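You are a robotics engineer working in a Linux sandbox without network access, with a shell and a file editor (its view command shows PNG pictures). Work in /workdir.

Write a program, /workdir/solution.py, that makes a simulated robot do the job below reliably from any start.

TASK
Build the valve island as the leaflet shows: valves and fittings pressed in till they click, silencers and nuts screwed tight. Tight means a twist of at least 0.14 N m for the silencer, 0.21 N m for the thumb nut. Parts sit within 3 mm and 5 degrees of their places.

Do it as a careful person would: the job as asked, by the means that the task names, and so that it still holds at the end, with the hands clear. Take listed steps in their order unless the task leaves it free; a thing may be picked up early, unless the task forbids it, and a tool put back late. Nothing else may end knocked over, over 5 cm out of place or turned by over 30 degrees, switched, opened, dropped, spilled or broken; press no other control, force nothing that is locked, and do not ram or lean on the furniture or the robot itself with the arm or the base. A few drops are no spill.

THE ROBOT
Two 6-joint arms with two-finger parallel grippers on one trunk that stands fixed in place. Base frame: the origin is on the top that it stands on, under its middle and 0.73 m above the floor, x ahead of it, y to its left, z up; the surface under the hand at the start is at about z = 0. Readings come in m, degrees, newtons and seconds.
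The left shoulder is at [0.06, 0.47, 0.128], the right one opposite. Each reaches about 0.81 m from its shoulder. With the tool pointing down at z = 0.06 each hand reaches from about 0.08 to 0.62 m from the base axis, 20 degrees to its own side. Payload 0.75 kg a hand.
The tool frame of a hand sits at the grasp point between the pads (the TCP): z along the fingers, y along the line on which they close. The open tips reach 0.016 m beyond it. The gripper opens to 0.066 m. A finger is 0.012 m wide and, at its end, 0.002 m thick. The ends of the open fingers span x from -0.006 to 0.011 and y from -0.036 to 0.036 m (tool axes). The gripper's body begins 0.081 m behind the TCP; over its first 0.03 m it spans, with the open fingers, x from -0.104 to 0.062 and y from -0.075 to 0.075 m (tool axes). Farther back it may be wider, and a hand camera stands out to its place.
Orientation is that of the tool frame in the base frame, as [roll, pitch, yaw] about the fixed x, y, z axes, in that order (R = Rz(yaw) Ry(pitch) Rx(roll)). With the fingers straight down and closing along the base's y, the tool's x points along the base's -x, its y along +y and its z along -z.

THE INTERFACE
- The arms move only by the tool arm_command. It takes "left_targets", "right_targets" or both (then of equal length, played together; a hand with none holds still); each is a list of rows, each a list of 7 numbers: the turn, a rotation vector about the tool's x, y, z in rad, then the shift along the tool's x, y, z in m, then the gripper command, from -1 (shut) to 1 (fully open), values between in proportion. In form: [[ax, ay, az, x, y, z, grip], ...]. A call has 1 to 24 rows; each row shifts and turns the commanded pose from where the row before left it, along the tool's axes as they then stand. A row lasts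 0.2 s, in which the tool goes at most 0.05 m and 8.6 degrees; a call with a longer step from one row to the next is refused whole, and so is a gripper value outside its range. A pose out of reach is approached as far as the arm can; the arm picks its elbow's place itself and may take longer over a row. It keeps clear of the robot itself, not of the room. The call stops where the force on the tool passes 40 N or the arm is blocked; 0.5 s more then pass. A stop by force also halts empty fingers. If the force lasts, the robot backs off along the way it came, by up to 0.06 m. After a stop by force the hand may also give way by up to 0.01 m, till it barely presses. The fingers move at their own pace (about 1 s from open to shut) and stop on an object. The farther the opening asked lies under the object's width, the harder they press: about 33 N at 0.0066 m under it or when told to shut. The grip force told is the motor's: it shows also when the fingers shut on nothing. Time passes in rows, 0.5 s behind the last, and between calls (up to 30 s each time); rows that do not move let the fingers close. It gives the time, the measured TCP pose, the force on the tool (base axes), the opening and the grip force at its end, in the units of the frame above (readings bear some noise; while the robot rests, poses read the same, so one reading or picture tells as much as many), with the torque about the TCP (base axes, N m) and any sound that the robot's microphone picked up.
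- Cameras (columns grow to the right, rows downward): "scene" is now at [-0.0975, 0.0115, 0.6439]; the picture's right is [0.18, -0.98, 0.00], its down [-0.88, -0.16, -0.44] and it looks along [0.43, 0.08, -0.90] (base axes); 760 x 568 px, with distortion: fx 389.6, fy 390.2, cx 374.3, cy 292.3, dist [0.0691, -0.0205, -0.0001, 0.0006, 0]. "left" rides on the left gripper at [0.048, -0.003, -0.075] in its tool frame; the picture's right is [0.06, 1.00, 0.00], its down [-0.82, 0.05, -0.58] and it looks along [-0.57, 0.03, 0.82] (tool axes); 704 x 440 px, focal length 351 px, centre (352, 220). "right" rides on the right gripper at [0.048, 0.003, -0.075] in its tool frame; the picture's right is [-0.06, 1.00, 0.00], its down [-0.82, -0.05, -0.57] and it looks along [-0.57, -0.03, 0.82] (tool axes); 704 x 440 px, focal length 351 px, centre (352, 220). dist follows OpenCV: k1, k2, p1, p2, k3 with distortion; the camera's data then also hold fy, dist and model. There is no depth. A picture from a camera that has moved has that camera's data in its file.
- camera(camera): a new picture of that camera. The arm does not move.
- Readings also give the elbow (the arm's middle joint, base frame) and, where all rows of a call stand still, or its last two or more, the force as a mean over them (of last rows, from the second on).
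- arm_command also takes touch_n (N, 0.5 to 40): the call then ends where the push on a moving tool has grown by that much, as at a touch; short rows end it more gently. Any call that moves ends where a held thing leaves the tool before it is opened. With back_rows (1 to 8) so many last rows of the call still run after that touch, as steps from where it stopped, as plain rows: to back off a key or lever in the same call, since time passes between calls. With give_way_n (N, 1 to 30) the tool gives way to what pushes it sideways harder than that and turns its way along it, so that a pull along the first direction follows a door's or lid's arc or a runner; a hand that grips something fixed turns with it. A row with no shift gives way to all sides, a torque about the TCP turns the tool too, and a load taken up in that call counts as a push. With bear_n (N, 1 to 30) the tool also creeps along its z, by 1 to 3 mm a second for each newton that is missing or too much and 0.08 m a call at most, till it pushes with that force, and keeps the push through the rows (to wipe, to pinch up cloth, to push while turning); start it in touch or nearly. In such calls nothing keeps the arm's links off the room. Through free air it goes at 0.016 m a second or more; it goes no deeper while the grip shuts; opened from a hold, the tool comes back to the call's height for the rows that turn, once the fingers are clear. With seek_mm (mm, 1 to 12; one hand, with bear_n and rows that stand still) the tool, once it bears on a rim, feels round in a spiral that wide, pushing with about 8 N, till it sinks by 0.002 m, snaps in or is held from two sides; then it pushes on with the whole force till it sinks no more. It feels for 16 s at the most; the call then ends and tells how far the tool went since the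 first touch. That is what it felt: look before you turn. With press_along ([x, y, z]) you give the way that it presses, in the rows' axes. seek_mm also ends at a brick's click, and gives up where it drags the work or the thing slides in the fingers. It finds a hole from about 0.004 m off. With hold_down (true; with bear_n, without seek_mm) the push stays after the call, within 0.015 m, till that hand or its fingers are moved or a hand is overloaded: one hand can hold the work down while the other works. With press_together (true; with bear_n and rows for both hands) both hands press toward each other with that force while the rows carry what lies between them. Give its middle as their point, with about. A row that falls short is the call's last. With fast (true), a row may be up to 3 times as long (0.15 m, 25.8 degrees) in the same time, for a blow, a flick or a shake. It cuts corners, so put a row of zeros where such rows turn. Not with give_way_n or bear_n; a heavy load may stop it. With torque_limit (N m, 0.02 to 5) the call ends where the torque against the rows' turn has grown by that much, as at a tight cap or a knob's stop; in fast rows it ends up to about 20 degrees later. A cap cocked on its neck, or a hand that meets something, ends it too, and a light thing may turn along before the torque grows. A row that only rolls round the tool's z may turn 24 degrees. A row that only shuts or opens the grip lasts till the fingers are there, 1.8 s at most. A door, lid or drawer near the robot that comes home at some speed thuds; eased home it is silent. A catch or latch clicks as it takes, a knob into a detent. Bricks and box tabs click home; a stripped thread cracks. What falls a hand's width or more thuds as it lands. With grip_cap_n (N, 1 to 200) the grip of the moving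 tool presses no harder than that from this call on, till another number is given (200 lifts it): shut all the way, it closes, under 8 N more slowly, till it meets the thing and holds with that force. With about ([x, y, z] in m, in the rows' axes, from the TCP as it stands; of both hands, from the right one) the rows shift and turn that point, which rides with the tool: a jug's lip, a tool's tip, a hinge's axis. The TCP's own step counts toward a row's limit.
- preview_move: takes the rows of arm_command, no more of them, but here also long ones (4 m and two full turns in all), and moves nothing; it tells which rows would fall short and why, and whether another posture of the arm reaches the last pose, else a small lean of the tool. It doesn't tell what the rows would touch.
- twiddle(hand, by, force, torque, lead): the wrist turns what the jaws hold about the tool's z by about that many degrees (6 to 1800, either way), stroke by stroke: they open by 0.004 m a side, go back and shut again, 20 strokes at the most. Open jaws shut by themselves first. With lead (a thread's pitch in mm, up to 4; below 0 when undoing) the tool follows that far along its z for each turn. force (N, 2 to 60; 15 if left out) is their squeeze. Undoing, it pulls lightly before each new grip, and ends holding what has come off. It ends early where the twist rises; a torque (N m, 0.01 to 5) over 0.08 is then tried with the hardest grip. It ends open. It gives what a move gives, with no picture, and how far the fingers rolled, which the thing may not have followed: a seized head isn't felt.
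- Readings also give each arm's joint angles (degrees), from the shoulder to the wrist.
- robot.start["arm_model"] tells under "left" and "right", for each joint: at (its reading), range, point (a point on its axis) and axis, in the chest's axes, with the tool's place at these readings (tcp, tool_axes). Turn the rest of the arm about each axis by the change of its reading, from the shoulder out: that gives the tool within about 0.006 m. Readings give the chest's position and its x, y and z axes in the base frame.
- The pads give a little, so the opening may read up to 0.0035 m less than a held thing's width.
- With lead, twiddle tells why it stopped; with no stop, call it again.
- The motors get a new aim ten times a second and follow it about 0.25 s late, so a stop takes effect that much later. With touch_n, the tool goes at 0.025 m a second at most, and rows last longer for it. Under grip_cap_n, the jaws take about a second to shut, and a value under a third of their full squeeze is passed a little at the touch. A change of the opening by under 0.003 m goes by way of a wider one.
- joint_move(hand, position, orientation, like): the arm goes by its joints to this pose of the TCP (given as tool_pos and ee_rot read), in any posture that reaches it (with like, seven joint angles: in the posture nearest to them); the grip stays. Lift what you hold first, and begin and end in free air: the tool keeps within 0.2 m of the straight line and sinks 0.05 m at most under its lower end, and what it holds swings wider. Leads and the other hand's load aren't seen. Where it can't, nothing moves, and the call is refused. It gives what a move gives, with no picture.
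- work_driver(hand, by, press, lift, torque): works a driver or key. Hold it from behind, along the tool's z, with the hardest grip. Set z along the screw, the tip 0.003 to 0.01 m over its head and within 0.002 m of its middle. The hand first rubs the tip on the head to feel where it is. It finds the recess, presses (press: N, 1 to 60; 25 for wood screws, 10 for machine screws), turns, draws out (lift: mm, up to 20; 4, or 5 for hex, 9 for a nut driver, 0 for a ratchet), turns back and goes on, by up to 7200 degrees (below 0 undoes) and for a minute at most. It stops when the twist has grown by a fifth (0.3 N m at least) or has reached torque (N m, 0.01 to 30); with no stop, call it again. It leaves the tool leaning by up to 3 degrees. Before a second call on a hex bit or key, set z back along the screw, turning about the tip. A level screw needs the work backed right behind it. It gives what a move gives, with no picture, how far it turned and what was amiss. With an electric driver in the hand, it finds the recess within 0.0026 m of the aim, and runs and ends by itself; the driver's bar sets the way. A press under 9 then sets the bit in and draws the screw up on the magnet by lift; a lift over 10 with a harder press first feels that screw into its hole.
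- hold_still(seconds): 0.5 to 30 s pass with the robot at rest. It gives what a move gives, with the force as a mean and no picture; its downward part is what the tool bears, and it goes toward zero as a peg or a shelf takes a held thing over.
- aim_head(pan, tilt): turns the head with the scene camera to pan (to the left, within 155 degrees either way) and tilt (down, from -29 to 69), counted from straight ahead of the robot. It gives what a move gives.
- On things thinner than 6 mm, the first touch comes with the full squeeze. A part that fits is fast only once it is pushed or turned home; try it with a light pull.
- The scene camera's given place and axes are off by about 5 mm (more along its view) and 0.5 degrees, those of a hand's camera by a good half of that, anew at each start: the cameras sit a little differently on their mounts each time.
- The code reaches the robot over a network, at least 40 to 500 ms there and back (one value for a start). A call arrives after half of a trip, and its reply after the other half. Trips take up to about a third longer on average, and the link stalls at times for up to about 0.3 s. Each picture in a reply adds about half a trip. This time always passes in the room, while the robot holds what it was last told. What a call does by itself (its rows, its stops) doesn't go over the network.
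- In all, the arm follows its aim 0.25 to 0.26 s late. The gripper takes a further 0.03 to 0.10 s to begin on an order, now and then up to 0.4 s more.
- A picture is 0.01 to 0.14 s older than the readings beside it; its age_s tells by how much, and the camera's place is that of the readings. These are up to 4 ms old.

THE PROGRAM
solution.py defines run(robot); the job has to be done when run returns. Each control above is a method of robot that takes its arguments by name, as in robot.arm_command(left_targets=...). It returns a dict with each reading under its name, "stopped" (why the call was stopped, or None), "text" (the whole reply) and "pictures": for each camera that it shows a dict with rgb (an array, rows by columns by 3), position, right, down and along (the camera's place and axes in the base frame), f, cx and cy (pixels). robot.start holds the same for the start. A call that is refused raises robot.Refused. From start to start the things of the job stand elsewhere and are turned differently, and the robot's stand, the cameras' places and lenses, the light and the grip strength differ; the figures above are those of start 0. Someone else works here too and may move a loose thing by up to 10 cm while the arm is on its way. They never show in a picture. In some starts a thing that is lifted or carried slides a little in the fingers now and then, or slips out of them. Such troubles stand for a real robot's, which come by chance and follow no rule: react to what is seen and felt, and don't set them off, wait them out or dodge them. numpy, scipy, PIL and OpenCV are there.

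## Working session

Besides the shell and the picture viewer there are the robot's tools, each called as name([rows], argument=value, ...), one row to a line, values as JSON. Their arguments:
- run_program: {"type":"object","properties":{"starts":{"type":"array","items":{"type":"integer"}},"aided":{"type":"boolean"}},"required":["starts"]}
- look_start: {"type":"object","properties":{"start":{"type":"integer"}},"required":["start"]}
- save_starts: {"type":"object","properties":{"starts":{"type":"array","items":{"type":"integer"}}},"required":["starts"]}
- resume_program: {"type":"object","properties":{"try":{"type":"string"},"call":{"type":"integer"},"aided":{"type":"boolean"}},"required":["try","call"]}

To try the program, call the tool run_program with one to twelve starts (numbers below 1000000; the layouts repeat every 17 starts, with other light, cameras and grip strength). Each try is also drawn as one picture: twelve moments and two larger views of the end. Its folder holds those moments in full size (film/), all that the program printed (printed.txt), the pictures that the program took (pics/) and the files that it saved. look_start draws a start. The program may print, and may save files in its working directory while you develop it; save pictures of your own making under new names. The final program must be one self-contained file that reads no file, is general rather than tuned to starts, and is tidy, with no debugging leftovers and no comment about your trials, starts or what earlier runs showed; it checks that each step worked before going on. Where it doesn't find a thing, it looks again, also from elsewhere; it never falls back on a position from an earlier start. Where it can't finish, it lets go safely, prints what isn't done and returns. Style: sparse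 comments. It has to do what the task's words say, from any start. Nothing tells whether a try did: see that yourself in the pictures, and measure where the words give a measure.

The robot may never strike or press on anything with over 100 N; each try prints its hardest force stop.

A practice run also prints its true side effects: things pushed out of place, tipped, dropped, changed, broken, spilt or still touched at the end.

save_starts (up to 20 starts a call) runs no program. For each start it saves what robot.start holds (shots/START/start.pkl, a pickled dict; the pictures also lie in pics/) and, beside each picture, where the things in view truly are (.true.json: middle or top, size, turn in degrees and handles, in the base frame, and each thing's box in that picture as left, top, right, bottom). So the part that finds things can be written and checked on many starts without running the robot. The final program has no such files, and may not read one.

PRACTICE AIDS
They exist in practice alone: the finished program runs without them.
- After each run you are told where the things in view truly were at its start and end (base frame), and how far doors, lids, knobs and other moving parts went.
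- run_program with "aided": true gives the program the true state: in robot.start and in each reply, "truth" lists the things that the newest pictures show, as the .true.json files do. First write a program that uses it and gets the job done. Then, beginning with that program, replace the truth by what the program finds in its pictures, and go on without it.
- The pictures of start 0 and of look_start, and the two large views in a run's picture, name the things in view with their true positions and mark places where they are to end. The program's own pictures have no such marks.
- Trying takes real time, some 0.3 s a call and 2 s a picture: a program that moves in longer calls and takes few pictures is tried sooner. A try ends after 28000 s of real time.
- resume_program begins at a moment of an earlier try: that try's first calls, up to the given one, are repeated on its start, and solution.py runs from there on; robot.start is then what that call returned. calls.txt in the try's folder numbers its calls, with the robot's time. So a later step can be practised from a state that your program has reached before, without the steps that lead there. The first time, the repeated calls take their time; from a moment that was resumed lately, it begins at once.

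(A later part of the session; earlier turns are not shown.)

View /workdir/v/a1.png

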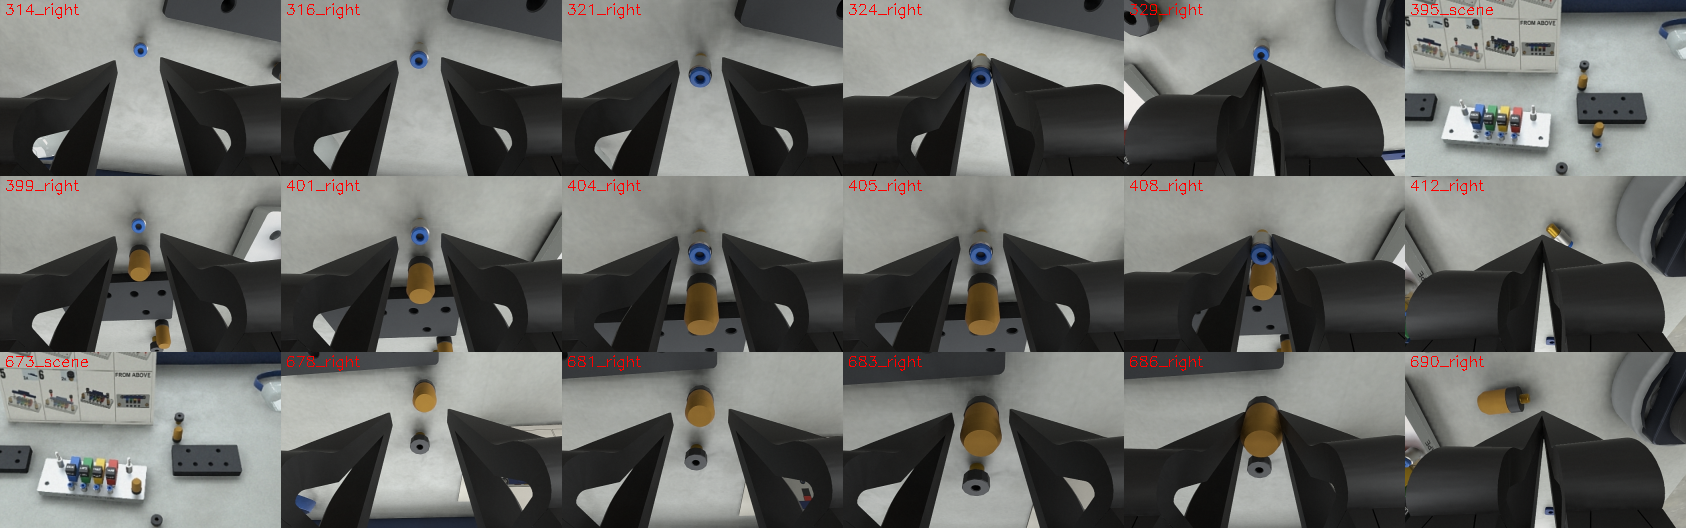

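View /workdir/v/a2.png

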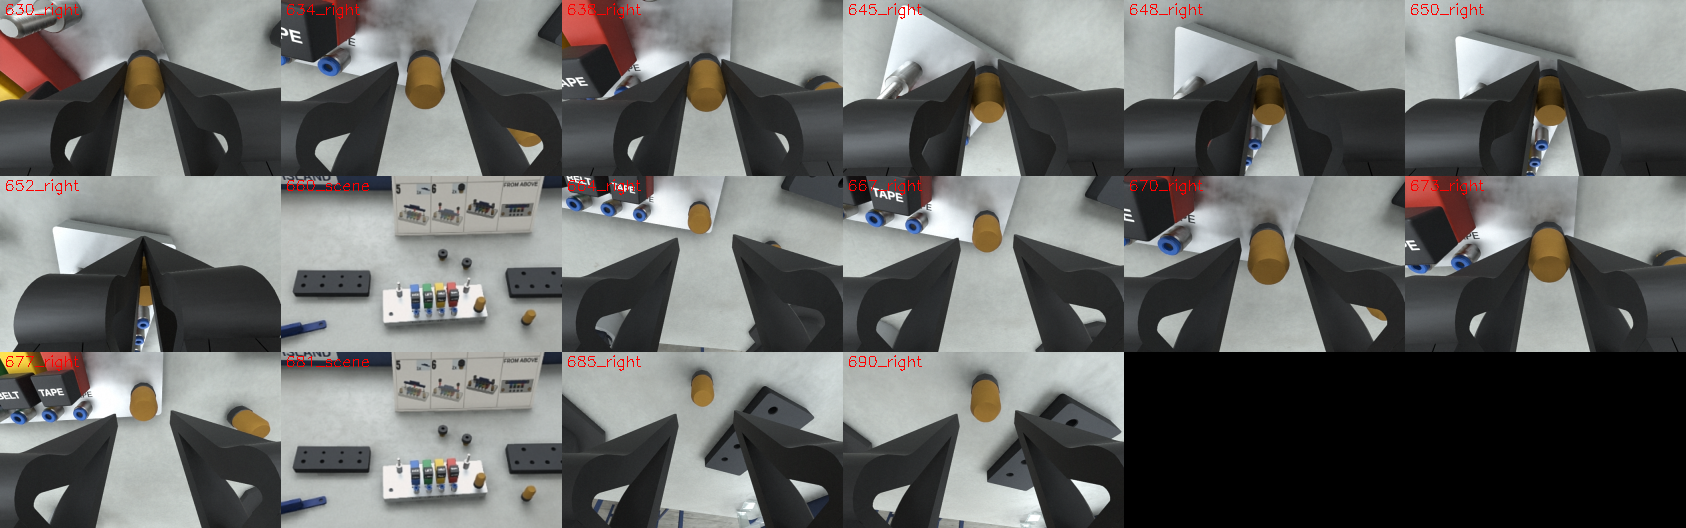

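```bash
cd /workdir && cat > dev/sheet_flags.py <<'E'
import glob,cv2,numpy as np
F={210:[947],212:[1062,1071],213:[760,767,992],214:[842,849],215:[926,936,998,1002,1043,1071],216:[770,1000,1011,1024,1174,1242],217:[806,817,969,1013,1187],218:[765,789,985,1151,1155],219:[956,969],220:[1172,1174,1387],221:[749,759,871,875,906,910],222:[1067,1227,1253,1364,1382,1386,1413]}
ims=[]
for s,ns in F.items():
    for n in ns:
        f=glob.glob('runs/042_start%d/pics/%d_*.png'%(s,n))[0]
        im=cv2.resize(cv2.imread(f),(240,150),interpolation=cv2.INTER_AREA); cv2.putText(im,'%d/%d'%(s,n),(3,12),0,.45,(0,0,255),1); ims.append(im)
c=7
while len(ims)%c: ims.append(ims[0]*0)
cv2.imwrite('v/a.png',np.vstack([np.hstack(ims[i:i+c]) for i in range(0,len(ims),c)]))
E
python dev/sheet_flags.py; ls runs | sed 's/.*start//' | sort -n | uniq | tail -30 | tr '\n' ' '
```

```text
126 127 129 131 133 134 135 200 201 202 203 204 205 206 207 208 209 210 211 212 213 214 215 216 217 218 219 220 221 222 
```

View /workdir/v/a.png

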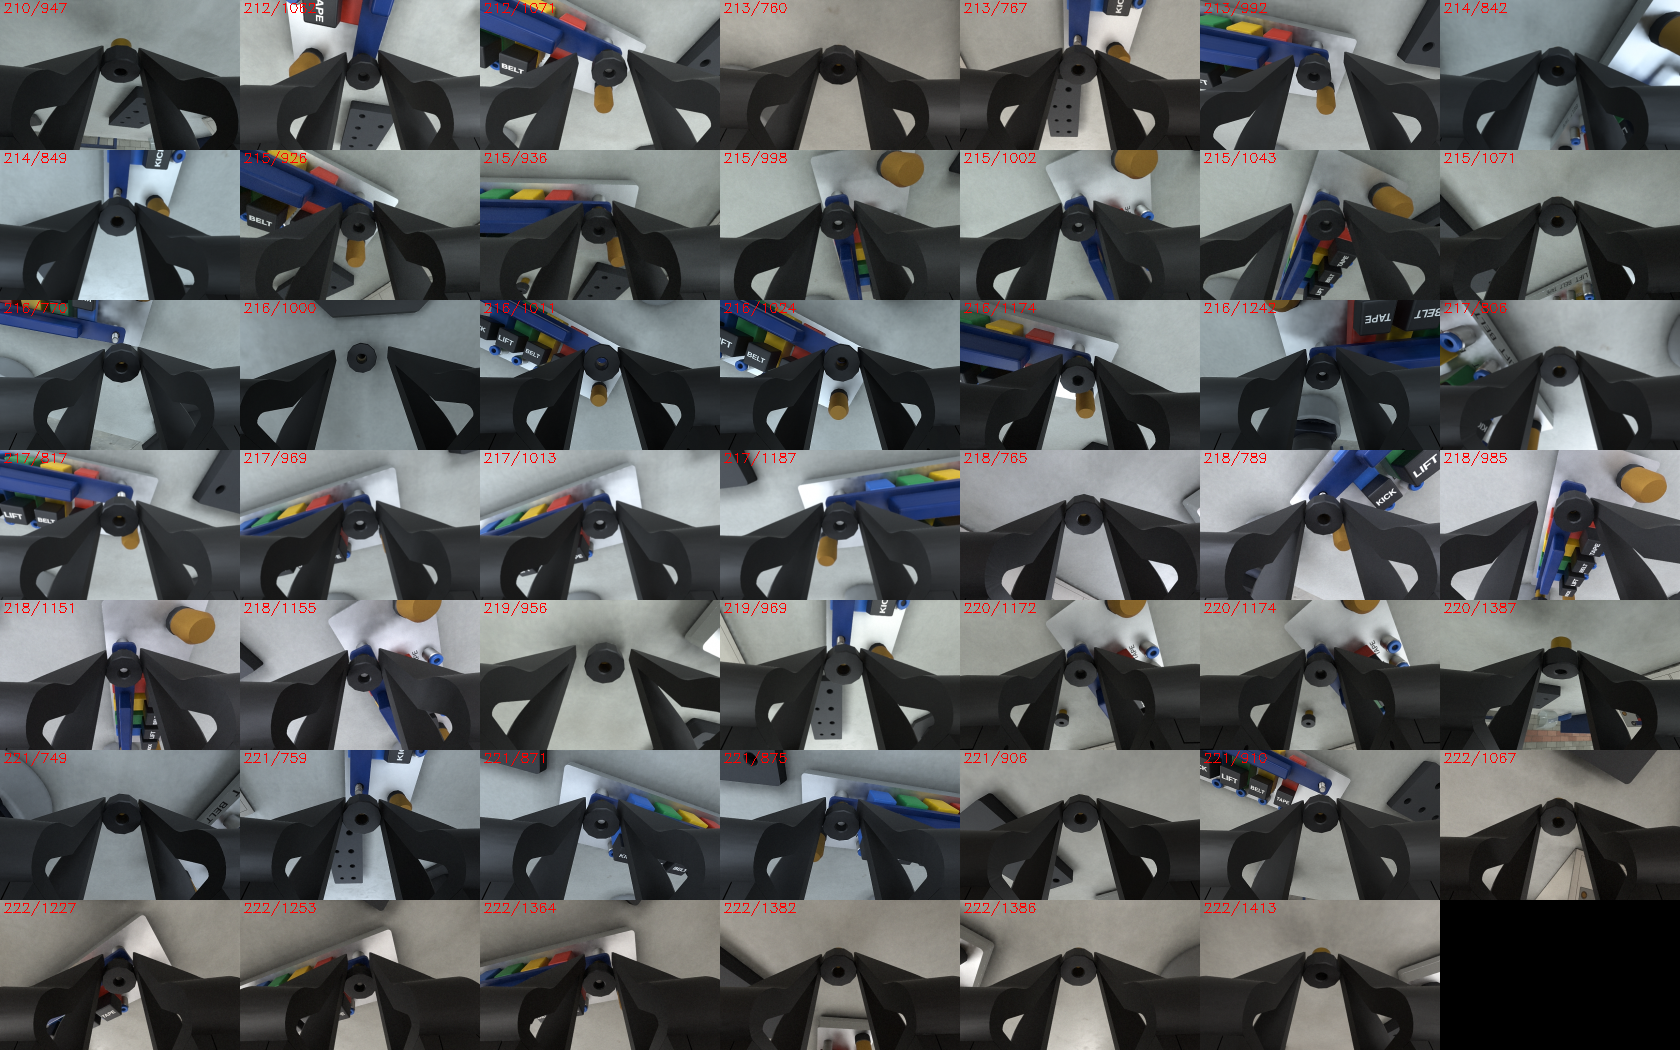

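run_program(starts=[223,224,225,226,228])

```text
start 223: the program ran to its end; ended at 2096 s after 1059 calls; force stops 0; side effects: none; picture: runs/043_start223/film.png
truly, at the start (base frame, m): manifold middle [0.208, -0.078, 0.038], turned -180.0 degrees; clamp rail middle [0.067, 0.19, 0.015], turned -31.0 degrees; kick valve middle [0.282, 0.135, 0.03], turned -17.0 degrees; lift valve middle [0.425, 0.302, 0.03], turned 179.0 degrees; belt valve middle [0.344, 0.072, 0.03], turned -1.0 degrees; tape valve middle [0.218, 0.336, 0.03], turned 64.0 degrees; tube fitting middle [0.276, 0.213, 0.016], turned 75.0 degrees; tube fitting middle [0.239, -0.204, 0.016], turned 157.0 degrees; tube fitting middle [0.447, -0.186, 0.016], turned -7.0 degrees; tube fitting middle [0.243, -0.248, 0.016], turned 161.0 degrees; silencer middle [0.212, 0.085, 0.026], turned 132.0 degrees; silencer middle [0.458, -0.092, 0.026], turned 173.0 degrees; thumb nut middle [0.258, -0.298, 0.014], turned 4.0 degrees; thumb nut middle [0.141, 0.067, 0.014], turned 163.0 degrees; fittings rack middle [0.34, -0.24, 0.01], turned -90.0 degrees; valve rack middle [0.34, 0.33, 0.01], turned -90.0 degrees
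truly, at the end (base frame, m): manifold middle [0.208, -0.078, 0.038], turned 176.0 degrees; clamp rail middle [0.207, -0.108, 0.065], turned 176.0 degrees; kick valve middle [0.255, -0.095, 0.042], turned 176.0 degrees; lift valve middle [0.223, -0.092, 0.042], turned 176.0 degrees; belt valve middle [0.191, -0.091, 0.043], turned 176.0 degrees; tape valve middle [0.159, -0.088, 0.043], turned 176.0 degrees; tube fitting middle [0.258, -0.045, 0.029], turned 148.0 degrees; tube fitting middle [0.226, -0.043, 0.029], turned -176.0 degrees; tube fitting middle [0.162, -0.039, 0.029], turned 50.0 degrees; tube fitting middle [0.194, -0.041, 0.029], turned 172.0 degrees; silencer middle [0.098, -0.044, 0.041], turned -109.0 degrees; silencer middle [0.322, -0.059, 0.041], turned -80.0 degrees; thumb nut middle [0.118, -0.103, 0.069], turned 144.0 degrees; thumb nut middle [0.294, -0.114, 0.069], turned 118.0 degrees; valve rack middle [0.34, 0.33, 0.01], turned -90.0 degrees; safety goggles middle [0.6, -0.5, 0.037], turned -78.0 degrees
The valve island is built.

start 224: the program ran to its end; ended at 2809 s after 1332 calls; force stops 0; side effects: none; picture: runs/043_start224/film.png
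truly, at the start (base frame, m): manifold middle [0.391, 0.056, 0.038], turned -90.0 degrees; clamp rail middle [0.261, 0.468, 0.015], turned -74.0 degrees; kick valve middle [0.505, 0.356, 0.03], turned 168.0 degrees; lift valve middle [0.242, 0.24, 0.03], turned -37.0 degrees; belt valve middle [0.315, 0.25, 0.03], turned 3.0 degrees; tape valve middle [0.157, 0.308, 0.03], turned -5.0 degrees; tube fitting middle [0.307, -0.273, 0.016], turned 151.0 degrees; tube fitting middle [0.312, -0.155, 0.016], turned 32.0 degrees; tube fitting middle [0.354, -0.328, 0.016], turned 20.0 degrees; tube fitting middle [0.497, -0.279, 0.016], turned 131.0 degrees; silencer middle [0.246, 0.088, 0.026], turned 113.0 degrees; silencer middle [0.292, 0.009, 0.026], turned -112.0 degrees; thumb nut middle [0.186, -0.059, 0.014], turned -151.0 degrees; thumb nut middle [0.229, -0.008, 0.014], turned 90.0 degrees; fittings rack middle [0.39, -0.19, 0.01], turned -90.0 degrees; leaflet middle [0.634, 0.069, 0.133], turned -77.0 degrees
truly, at the end (base frame, m): manifold middle [0.381, 0.059, 0.038], turned -87.0 degrees; clamp rail middle [0.412, 0.062, 0.065], turned 93.0 degrees; kick valve middle [0.392, 0.108, 0.042], turned -87.0 degrees; lift valve middle [0.394, 0.076, 0.042], turned -87.0 degrees; belt valve middle [0.396, 0.044, 0.043], turned -87.0 degrees; tape valve middle [0.398, 0.012, 0.043], turned -87.0 degrees; tube fitting middle [0.346, 0.041, 0.029], turned -40.0 degrees; tube fitting middle [0.343, 0.105, 0.029], turned -55.0 degrees; tube fitting middle [0.345, 0.073, 0.029], turned -11.0 degrees; tube fitting middle [0.348, 0.009, 0.029], turned -75.0 degrees; silencer middle [0.349, 0.17, 0.041], turned -85.0 degrees; silencer middle [0.362, -0.054, 0.041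], turned 41.0 degrees; thumb nut middle [0.418, -0.027, 0.069], turned 173.0 degrees; thumb nut middle [0.407, 0.149, 0.069], turned 107.0 degrees; valve rack middle [0.39, 0.38, 0.01], turned -90.0 degrees
The valve island is built.

start 225: the program ran to its end; ended at 2612 s after 1328 calls; force stops 0; side effects: none; picture: runs/043_start225/film.png
truly, at the start (base frame, m): manifold middle [0.409, -0.01, 0.038], turned -114.0 degrees; clamp rail middle [0.156, 0.101, 0.015], turned 19.0 degrees; kick valve middle [0.203, 0.225, 0.03], turned 27.0 degrees; lift valve middle [0.193, 0.327, 0.03], turned -105.0 degrees; belt valve middle [0.501, 0.207, 0.03], turned 142.0 degrees; tape valve middle [0.329, 0.444, 0.03], turned 63.0 degrees; tube fitting middle [0.534, -0.249, 0.016], turned -36.0 degrees; tube fitting middle [0.53, -0.182, 0.016], turned 175.0 degrees; tube fitting middle [0.273, 0.016, 0.016], turned -36.0 degrees; tube fitting middle [0.467, -0.176, 0.016], turned 166.0 degrees; silencer middle [0.197, 0.01, 0.026], turned 171.0 degrees; silencer middle [0.342, -0.424, 0.026], turned -178.0 degrees; thumb nut middle [0.231, -0.118, 0.014], turned -105.0 degrees; thumb nut middle [0.202, -0.26, 0.014], turned -63.0 degrees; valve rack middle [0.39, 0.28, 0.01], turned -90.0 degrees; fittings rack middle [0.39, -0.29, 0.01], turned -90.0 degrees
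truly, at the end (base frame, m): manifold middle [0.394, -0.011, 0.038], turned -113.0 degrees; clamp rail middle [0.422, -0.024, 0.065], turned 67.0 degrees; kick valve middle [0.425, 0.028, 0.043], turned -113.0 degrees; lift valve middle [0.413, -0.002, 0.043], turned -113.0 degrees; belt valve middle [0.4, -0.032, 0.042], turned -113.0 degrees; tape valve middle [0.388, -0.061, 0.042], turned -113.0 degrees; tube fitting middle [0.354, -0.012, 0.029], turned -30.0 degrees; tube fitting middle [0.367, 0.017, 0.029], turned -77.0 degrees; tube fitting middle [0.379, 0.047, 0.029], turned -174.0 degrees; tube fitting middle [0.342, -0.042, 0.029], turned -54.0 degrees; silencer middle [0.413, 0.102, 0.041], turned -9.0 degrees; silencer middle [0.326, -0.105, 0.041], turned -3.0 degrees; thumb nut middle [0.388, -0.105, 0.069], turned -143.0 degrees; thumb nut middle [0.456, 0.058, 0.069], turned -53.0 degrees; fittings rack middle [0.39, -0.29, 0.01], turned -90.0 degrees; valve rack middle [0.39, 0.28, 0.01], turned -90.0 degrees
The valve island is built.

start 226: the program ran to its end; ended at 2328 s after 1183 calls; force stops 0; side effects: none; picture: runs/043_start226/film.png
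truly, at the start (base frame, m): manifold middle [0.418, 0.02, 0.038], turned -95.0 degrees; clamp rail middle [0.188, 0.029, 0.015], turned 140.0 degrees; kick valve middle [0.289, 0.176, 0.03], turned -51.0 degrees; lift valve middle [0.16, 0.172, 0.03], turned 142.0 degrees; belt valve middle [0.324, 0.455, 0.03], turned 27.0 degrees; tape valve middle [0.51, 0.222, 0.03], turned -63.0 degrees; tube fitting middle [0.429, -0.171, 0.016], turned 68.0 degrees; tube fitting middle [0.54, -0.353, 0.016], turned -4.0 degrees; tube fitting middle [0.263, -0.182, 0.016], turned 63.0 degrees; tube fitting middle [0.157, -0.256, 0.016], turned 58.0 degrees; silencer middle [0.435, -0.4, 0.026], turned -95.0 degrees; silencer middle [0.344, -0.16, 0.026], turned 77.0 degrees; thumb nut middle [0.32, -0.083, 0.014], turned 116.0 degrees; thumb nut middle [0.19, -0.396, 0.014], turned 1.0 degrees; fittings rack middle [0.38, -0.3, 0.01], turned -91.0 degrees; valve rack middle [0.39, 0.28, 0.01], turned -90.0 degrees
truly, at the end (base frame, m): manifold middle [0.405, 0.02, 0.038], turned -96.0 degrees; clamp rail middle [0.437, 0.017, 0.065], turned -97.0 degrees; kick valve middle [0.424, 0.066, 0.043], turned -96.0 degrees; lift valve middle [0.421, 0.034, 0.043], turned -96.0 degrees; belt valve middle [0.417, 0.002, 0.042], turned -96.0 degrees; tape valve middle [0.414, -0.029, 0.042], turned -96.0 degrees; tube fitting middle [0.364, -0.024, 0.029], turned -161.0 degrees; tube fitting middle [0.368, 0.008, 0.029], turned 179.0 degrees; tube fitting middle [0.375, 0.072, 0.029], turned -179.0 degrees; tube fitting middle [0.371, 0.04, 0.029], turned -175.0 degrees; silencer middle [0.392, 0.134, 0.041], turned -156.0 degrees; silencer middle [0.367, -0.089, 0.041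], turned -139.0 degrees; thumb nut middle [0.426, -0.071, 0.069], turned 144.0 degrees; thumb nut middle [0.446, 0.104, 0.069], turned 85.0 degrees; fittings rack middle [0.38, -0.3, 0.01], turned -91.0 degrees; valve rack middle [0.39, 0.28, 0.01], turned -90.0 degrees
The valve island is built.

start 228: the program ran to its end; ended at 1932 s after 1098 calls; force stops 0; side effects: none; picture: runs/043_start228/film.png
truly, at the start (base frame, m): manifold middle [0.209, 0.0, 0.038], turned 21.0 degrees; clamp rail middle [0.181, 0.217, 0.015], turned -106.0 degrees; kick valve middle [0.282, 0.291, 0.03], turned 43.0 degrees; lift valve middle [0.399, 0.397, 0.03], turned 64.0 degrees; belt valve middle [0.386, 0.05, 0.03], turned 2.0 degrees; tape valve middle [0.57, 0.19, 0.03], turned 31.0 degrees; tube fitting middle [0.475, -0.245, 0.016], turned 27.0 degrees; tube fitting middle [0.405, -0.474, 0.016], turned 64.0 degrees; tube fitting middle [0.508, -0.364, 0.016], turned 79.0 degrees; tube fitting middle [0.192, -0.437, 0.016], turned 50.0 degrees; silencer middle [0.19, -0.163, 0.026], turned 19.0 degrees; silencer middle [0.194, -0.344, 0.026], turned 39.0 degrees; thumb nut middle [0.272, -0.168, 0.014], turned -51.0 degrees; thumb nut middle [0.372, -0.197, 0.014], turned 53.0 degrees; fittings rack middle [0.39, -0.34, 0.01], turned -90.0 degrees; valve rack middle [0.39, 0.23, 0.01], turned -90.0 degrees
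truly, at the end (base frame, m): manifold middle [0.21, -0.007, 0.038], turned 20.0 degrees; clamp rail middle [0.199, 0.021, 0.065], turned -160.0 degrees; kick valve middle [0.16, -0.01, 0.042], turned 20.0 degrees; lift valve middle [0.19, 0.001, 0.042], turned 20.0 degrees; belt valve middle [0.22, 0.012, 0.043], turned 20.0 degrees; tape valve middle [0.251, 0.022, 0.043], turned 20.0 degrees; tube fitting middle [0.177, -0.057, 0.029], turned -82.0 degrees; tube fitting middle [0.268, -0.025, 0.029], turned -12.0 degrees; tube fitting middle [0.238, -0.036, 0.029], turned 26.0 degrees; tube fitting middle [0.208, -0.047, 0.029], turned -36.0 degrees; silencer middle [0.114, -0.07, 0.041], turned -177.0 degrees; silencer middle [0.324, 0.006, 0.041], turned -77.0 degrees; thumb nut middle [0.282, 0.052, 0.069], turned -46.0 degrees; thumb nut middle [0.117, -0.008, 0.069], turned 5.0 degrees; fittings rack middle [0.39, -0.34, 0.01], turned -90.0 degrees
The valve island is built.
```

```bash
cd /workdir && cat > dev/chk43.py <<'E'
import numpy as np
R={
223:([.208,-.078,176],dict(rail=[[.207,-.108]],valve=[[.255,-.095],[.223,-.092],[.191,-.091],[.159,-.088]],fit=[[.258,-.045],[.226,-.043],[.162,-.039],[.194,-.041]],sil=[[.098,-.044],[.322,-.059]],nut=[[.118,-.103],[.294,-.114]])),
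224:([.381,.059,-87],dict(rail=[[.412,.062]],valve=[[.392,.108],[.394,.076],[.396,.044],[.398,.012]],fit=[[.346,.041],[.343,.105],[.345,.073],[.348,.009]],sil=[[.349,.17],[.362,-.054]],nut=[[.418,-.027],[.407,.149]])),
225:([.394,-.011,-113],dict(rail=[[.422,-.024]],valve=[[.425,.028],[.413,-.002],[.4,-.032],[.388,-.061]],fit=[[.354,-.012],[.367,.017],[.379,.047],[.342,-.042]],sil=[[.413,.102],[.326,-.105]],nut=[[.388,-.105],[.456,.058]])),
226:([.405,.02,-96],dict(rail=[[.437,.017]],valve=[[.424,.066],[.421,.034],[.417,.002],[.414,-.029]],fit=[[.364,-.024],[.368,.008],[.375,.072],[.371,.04]],sil=[[.392,.134],[.367,-.089]],nut=[[.426,-.071],[.446,.104]])),
228:([.21,-.007,20],dict(rail=[[.199,.021]],valve=[[.16,-.01],[.19,.001],[.22,.012],[.251,.022]],fit=[[.177,-.057],[.268,-.025],[.238,-.036],[.208,-.047]],sil=[[.114,-.07],[.324,.006]],nut=[[.282,.052],[.117,-.008]]))}
for s,(m,p) in R.items():
    a=np.radians(m[2]); M=np.array([[np.cos(a),-np.sin(a)],[np.sin(a),np.cos(a)]])
    print(s,{k:(np.round((np.array(v)-m[:2])@M*1000)).astype(int).tolist() for k,v in p.items()})
E
python dev/chk43.py; timeout 500 python dev/audit.py 043 | tee v/audit43.txt; cat > dev/sheet43.py <<'E'
import glob,cv2,numpy as np,re
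ims=[]
for l in open('v/audit43.txt'):
    s=int(l.split()[0])
    for n in eval(l.split('shut')[1]):
        f=glob.glob('runs/043_start%d/pics/%03d_*.png'%(s,n))[0]
        im=cv2.resize(cv2.imread(f),(240,150),interpolation=cv2.INTER_AREA); cv2.putText(im,'%d/%d'%(s,n),(3,12),0,.45,(0,0,255),1); ims.append(im)
c=7
while len(ims)%c: ims.append(ims[0]*0)
cv2.imwrite('v/a.png',np.vstack([np.hstack(ims[i:i+c]) for i in range(0,len(ims),c)]))
E
python dev/sheet43.py; cmp solution.py runs/043_start228/solution.py && echo same
```

```text
223 {'rail': [[-1, 30]], 'valve': [[-48, 14], [-16, 13], [16, 14], [48, 13]], 'fit': [[-48, -36], [-16, -36], [49, -36], [17, -36]], 'sil': [[112, -26], [-112, -27]], 'nut': [[88, 31], [-88, 30]]}
224 {'rail': [[-1, 31]], 'valve': [[-48, 14], [-16, 14], [16, 14], [48, 15]], 'fit': [[16, -36], [-48, -36], [-16, -35], [48, -36]], 'sil': [[-113, -26], [112, -25]], 'nut': [[88, 32], [-89, 31]]}
225 {'rail': [[1, 31]], 'valve': [[-48, 13], [-16, 14], [17, 14], [48, 14]], 'fit': [[17, -36], [-15, -36], [-48, -36], [49, -36]], 'sil': [[-111, -27], [113, -26]], 'nut': [[89, 31], [-88, 30]]}
226 {'rail': [[0, 32]], 'valve': [[-48, 14], [-16, 14], [17, 14], [48, 14]], 'fit': [[48, -36], [16, -36], [-49, -35], [-16, -36]], 'sil': [[-112, -25], [112, -26]], 'nut': [[88, 30], [-88, 32]]}
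228 {'rail': [[-1, 30]], 'valve': [[-48, 14], [-16, 14], [16, 14], [48, 13]], 'fit': [[-48, -36], [48, -37], [16, -37], [-16, -37]], 'sil': [[-112, -26], [112, -27]], 'nut': [[88, 31], [-88, 31]]}
223 surveys [5, 81, 137, 202, 238, 292, 329, 377, 424, 487, 607, 730, 764, 807, 966] shut [957, 959]
224 surveys [5, 84, 134, 214, 252, 296, 343, 392, 400, 455, 476, 507, 548, 557, 575, 610, 646, 691, 804, 903, 944, 1160] shut [956]
225 surveys [6, 72, 146, 193, 253, 290, 367, 416, 462, 513, 601, 649, 759, 874, 929, 1144, 1178] shut [940, 944, 948, 954, 1135, 1137, 1158, 1191]
226 surveys [7, 69, 123, 175, 220, 269, 324, 332, 414, 450, 498, 530, 564, 614, 722, 755, 860, 909, 1048, 1077] shut [1056]
228 surveys [7, 84, 134, 186, 225, 278, 293, 300, 347, 388, 437, 485, 588, 733, 773, 947] shut []
same
```

View /workdir/v/a.png

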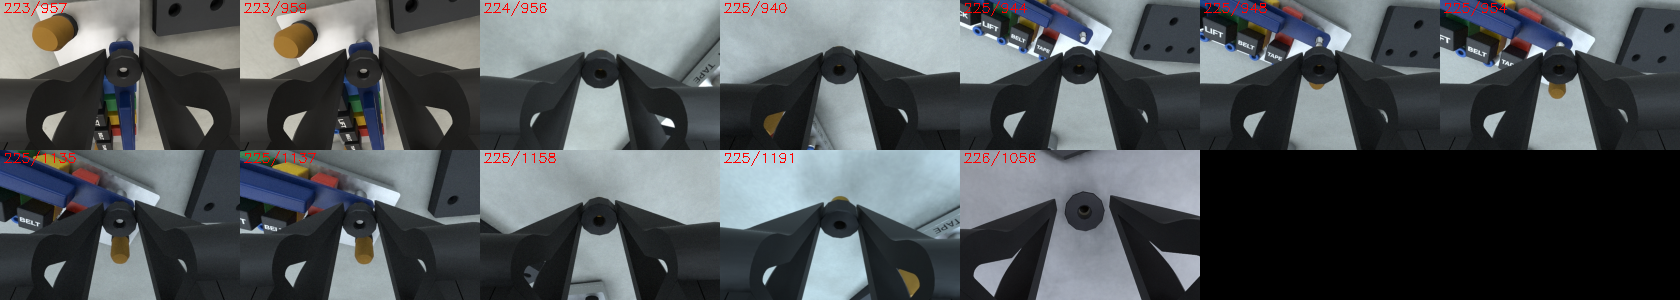

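View /workdir/runs/043_start224/film.png

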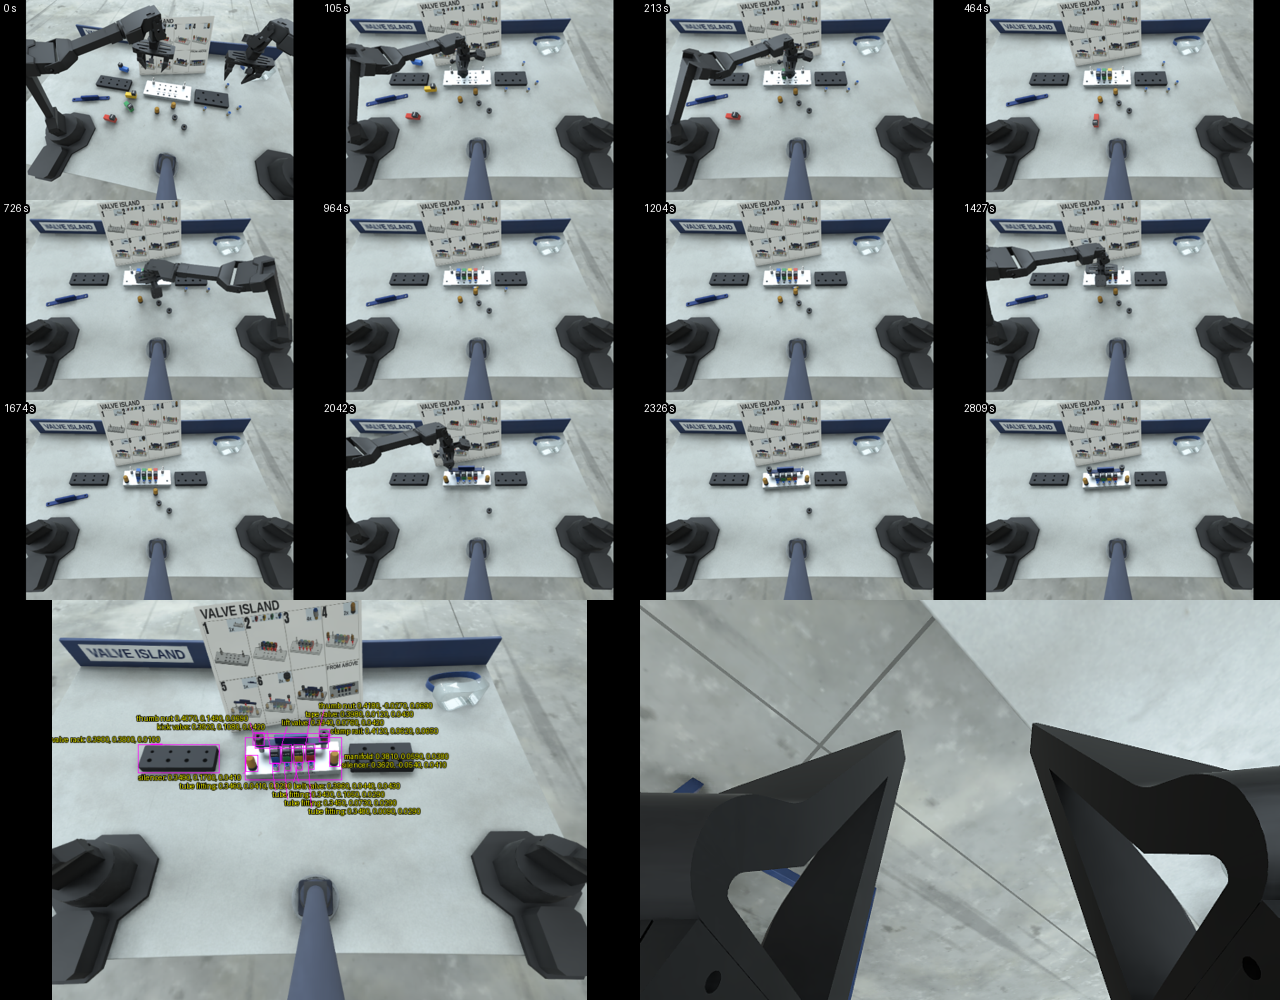

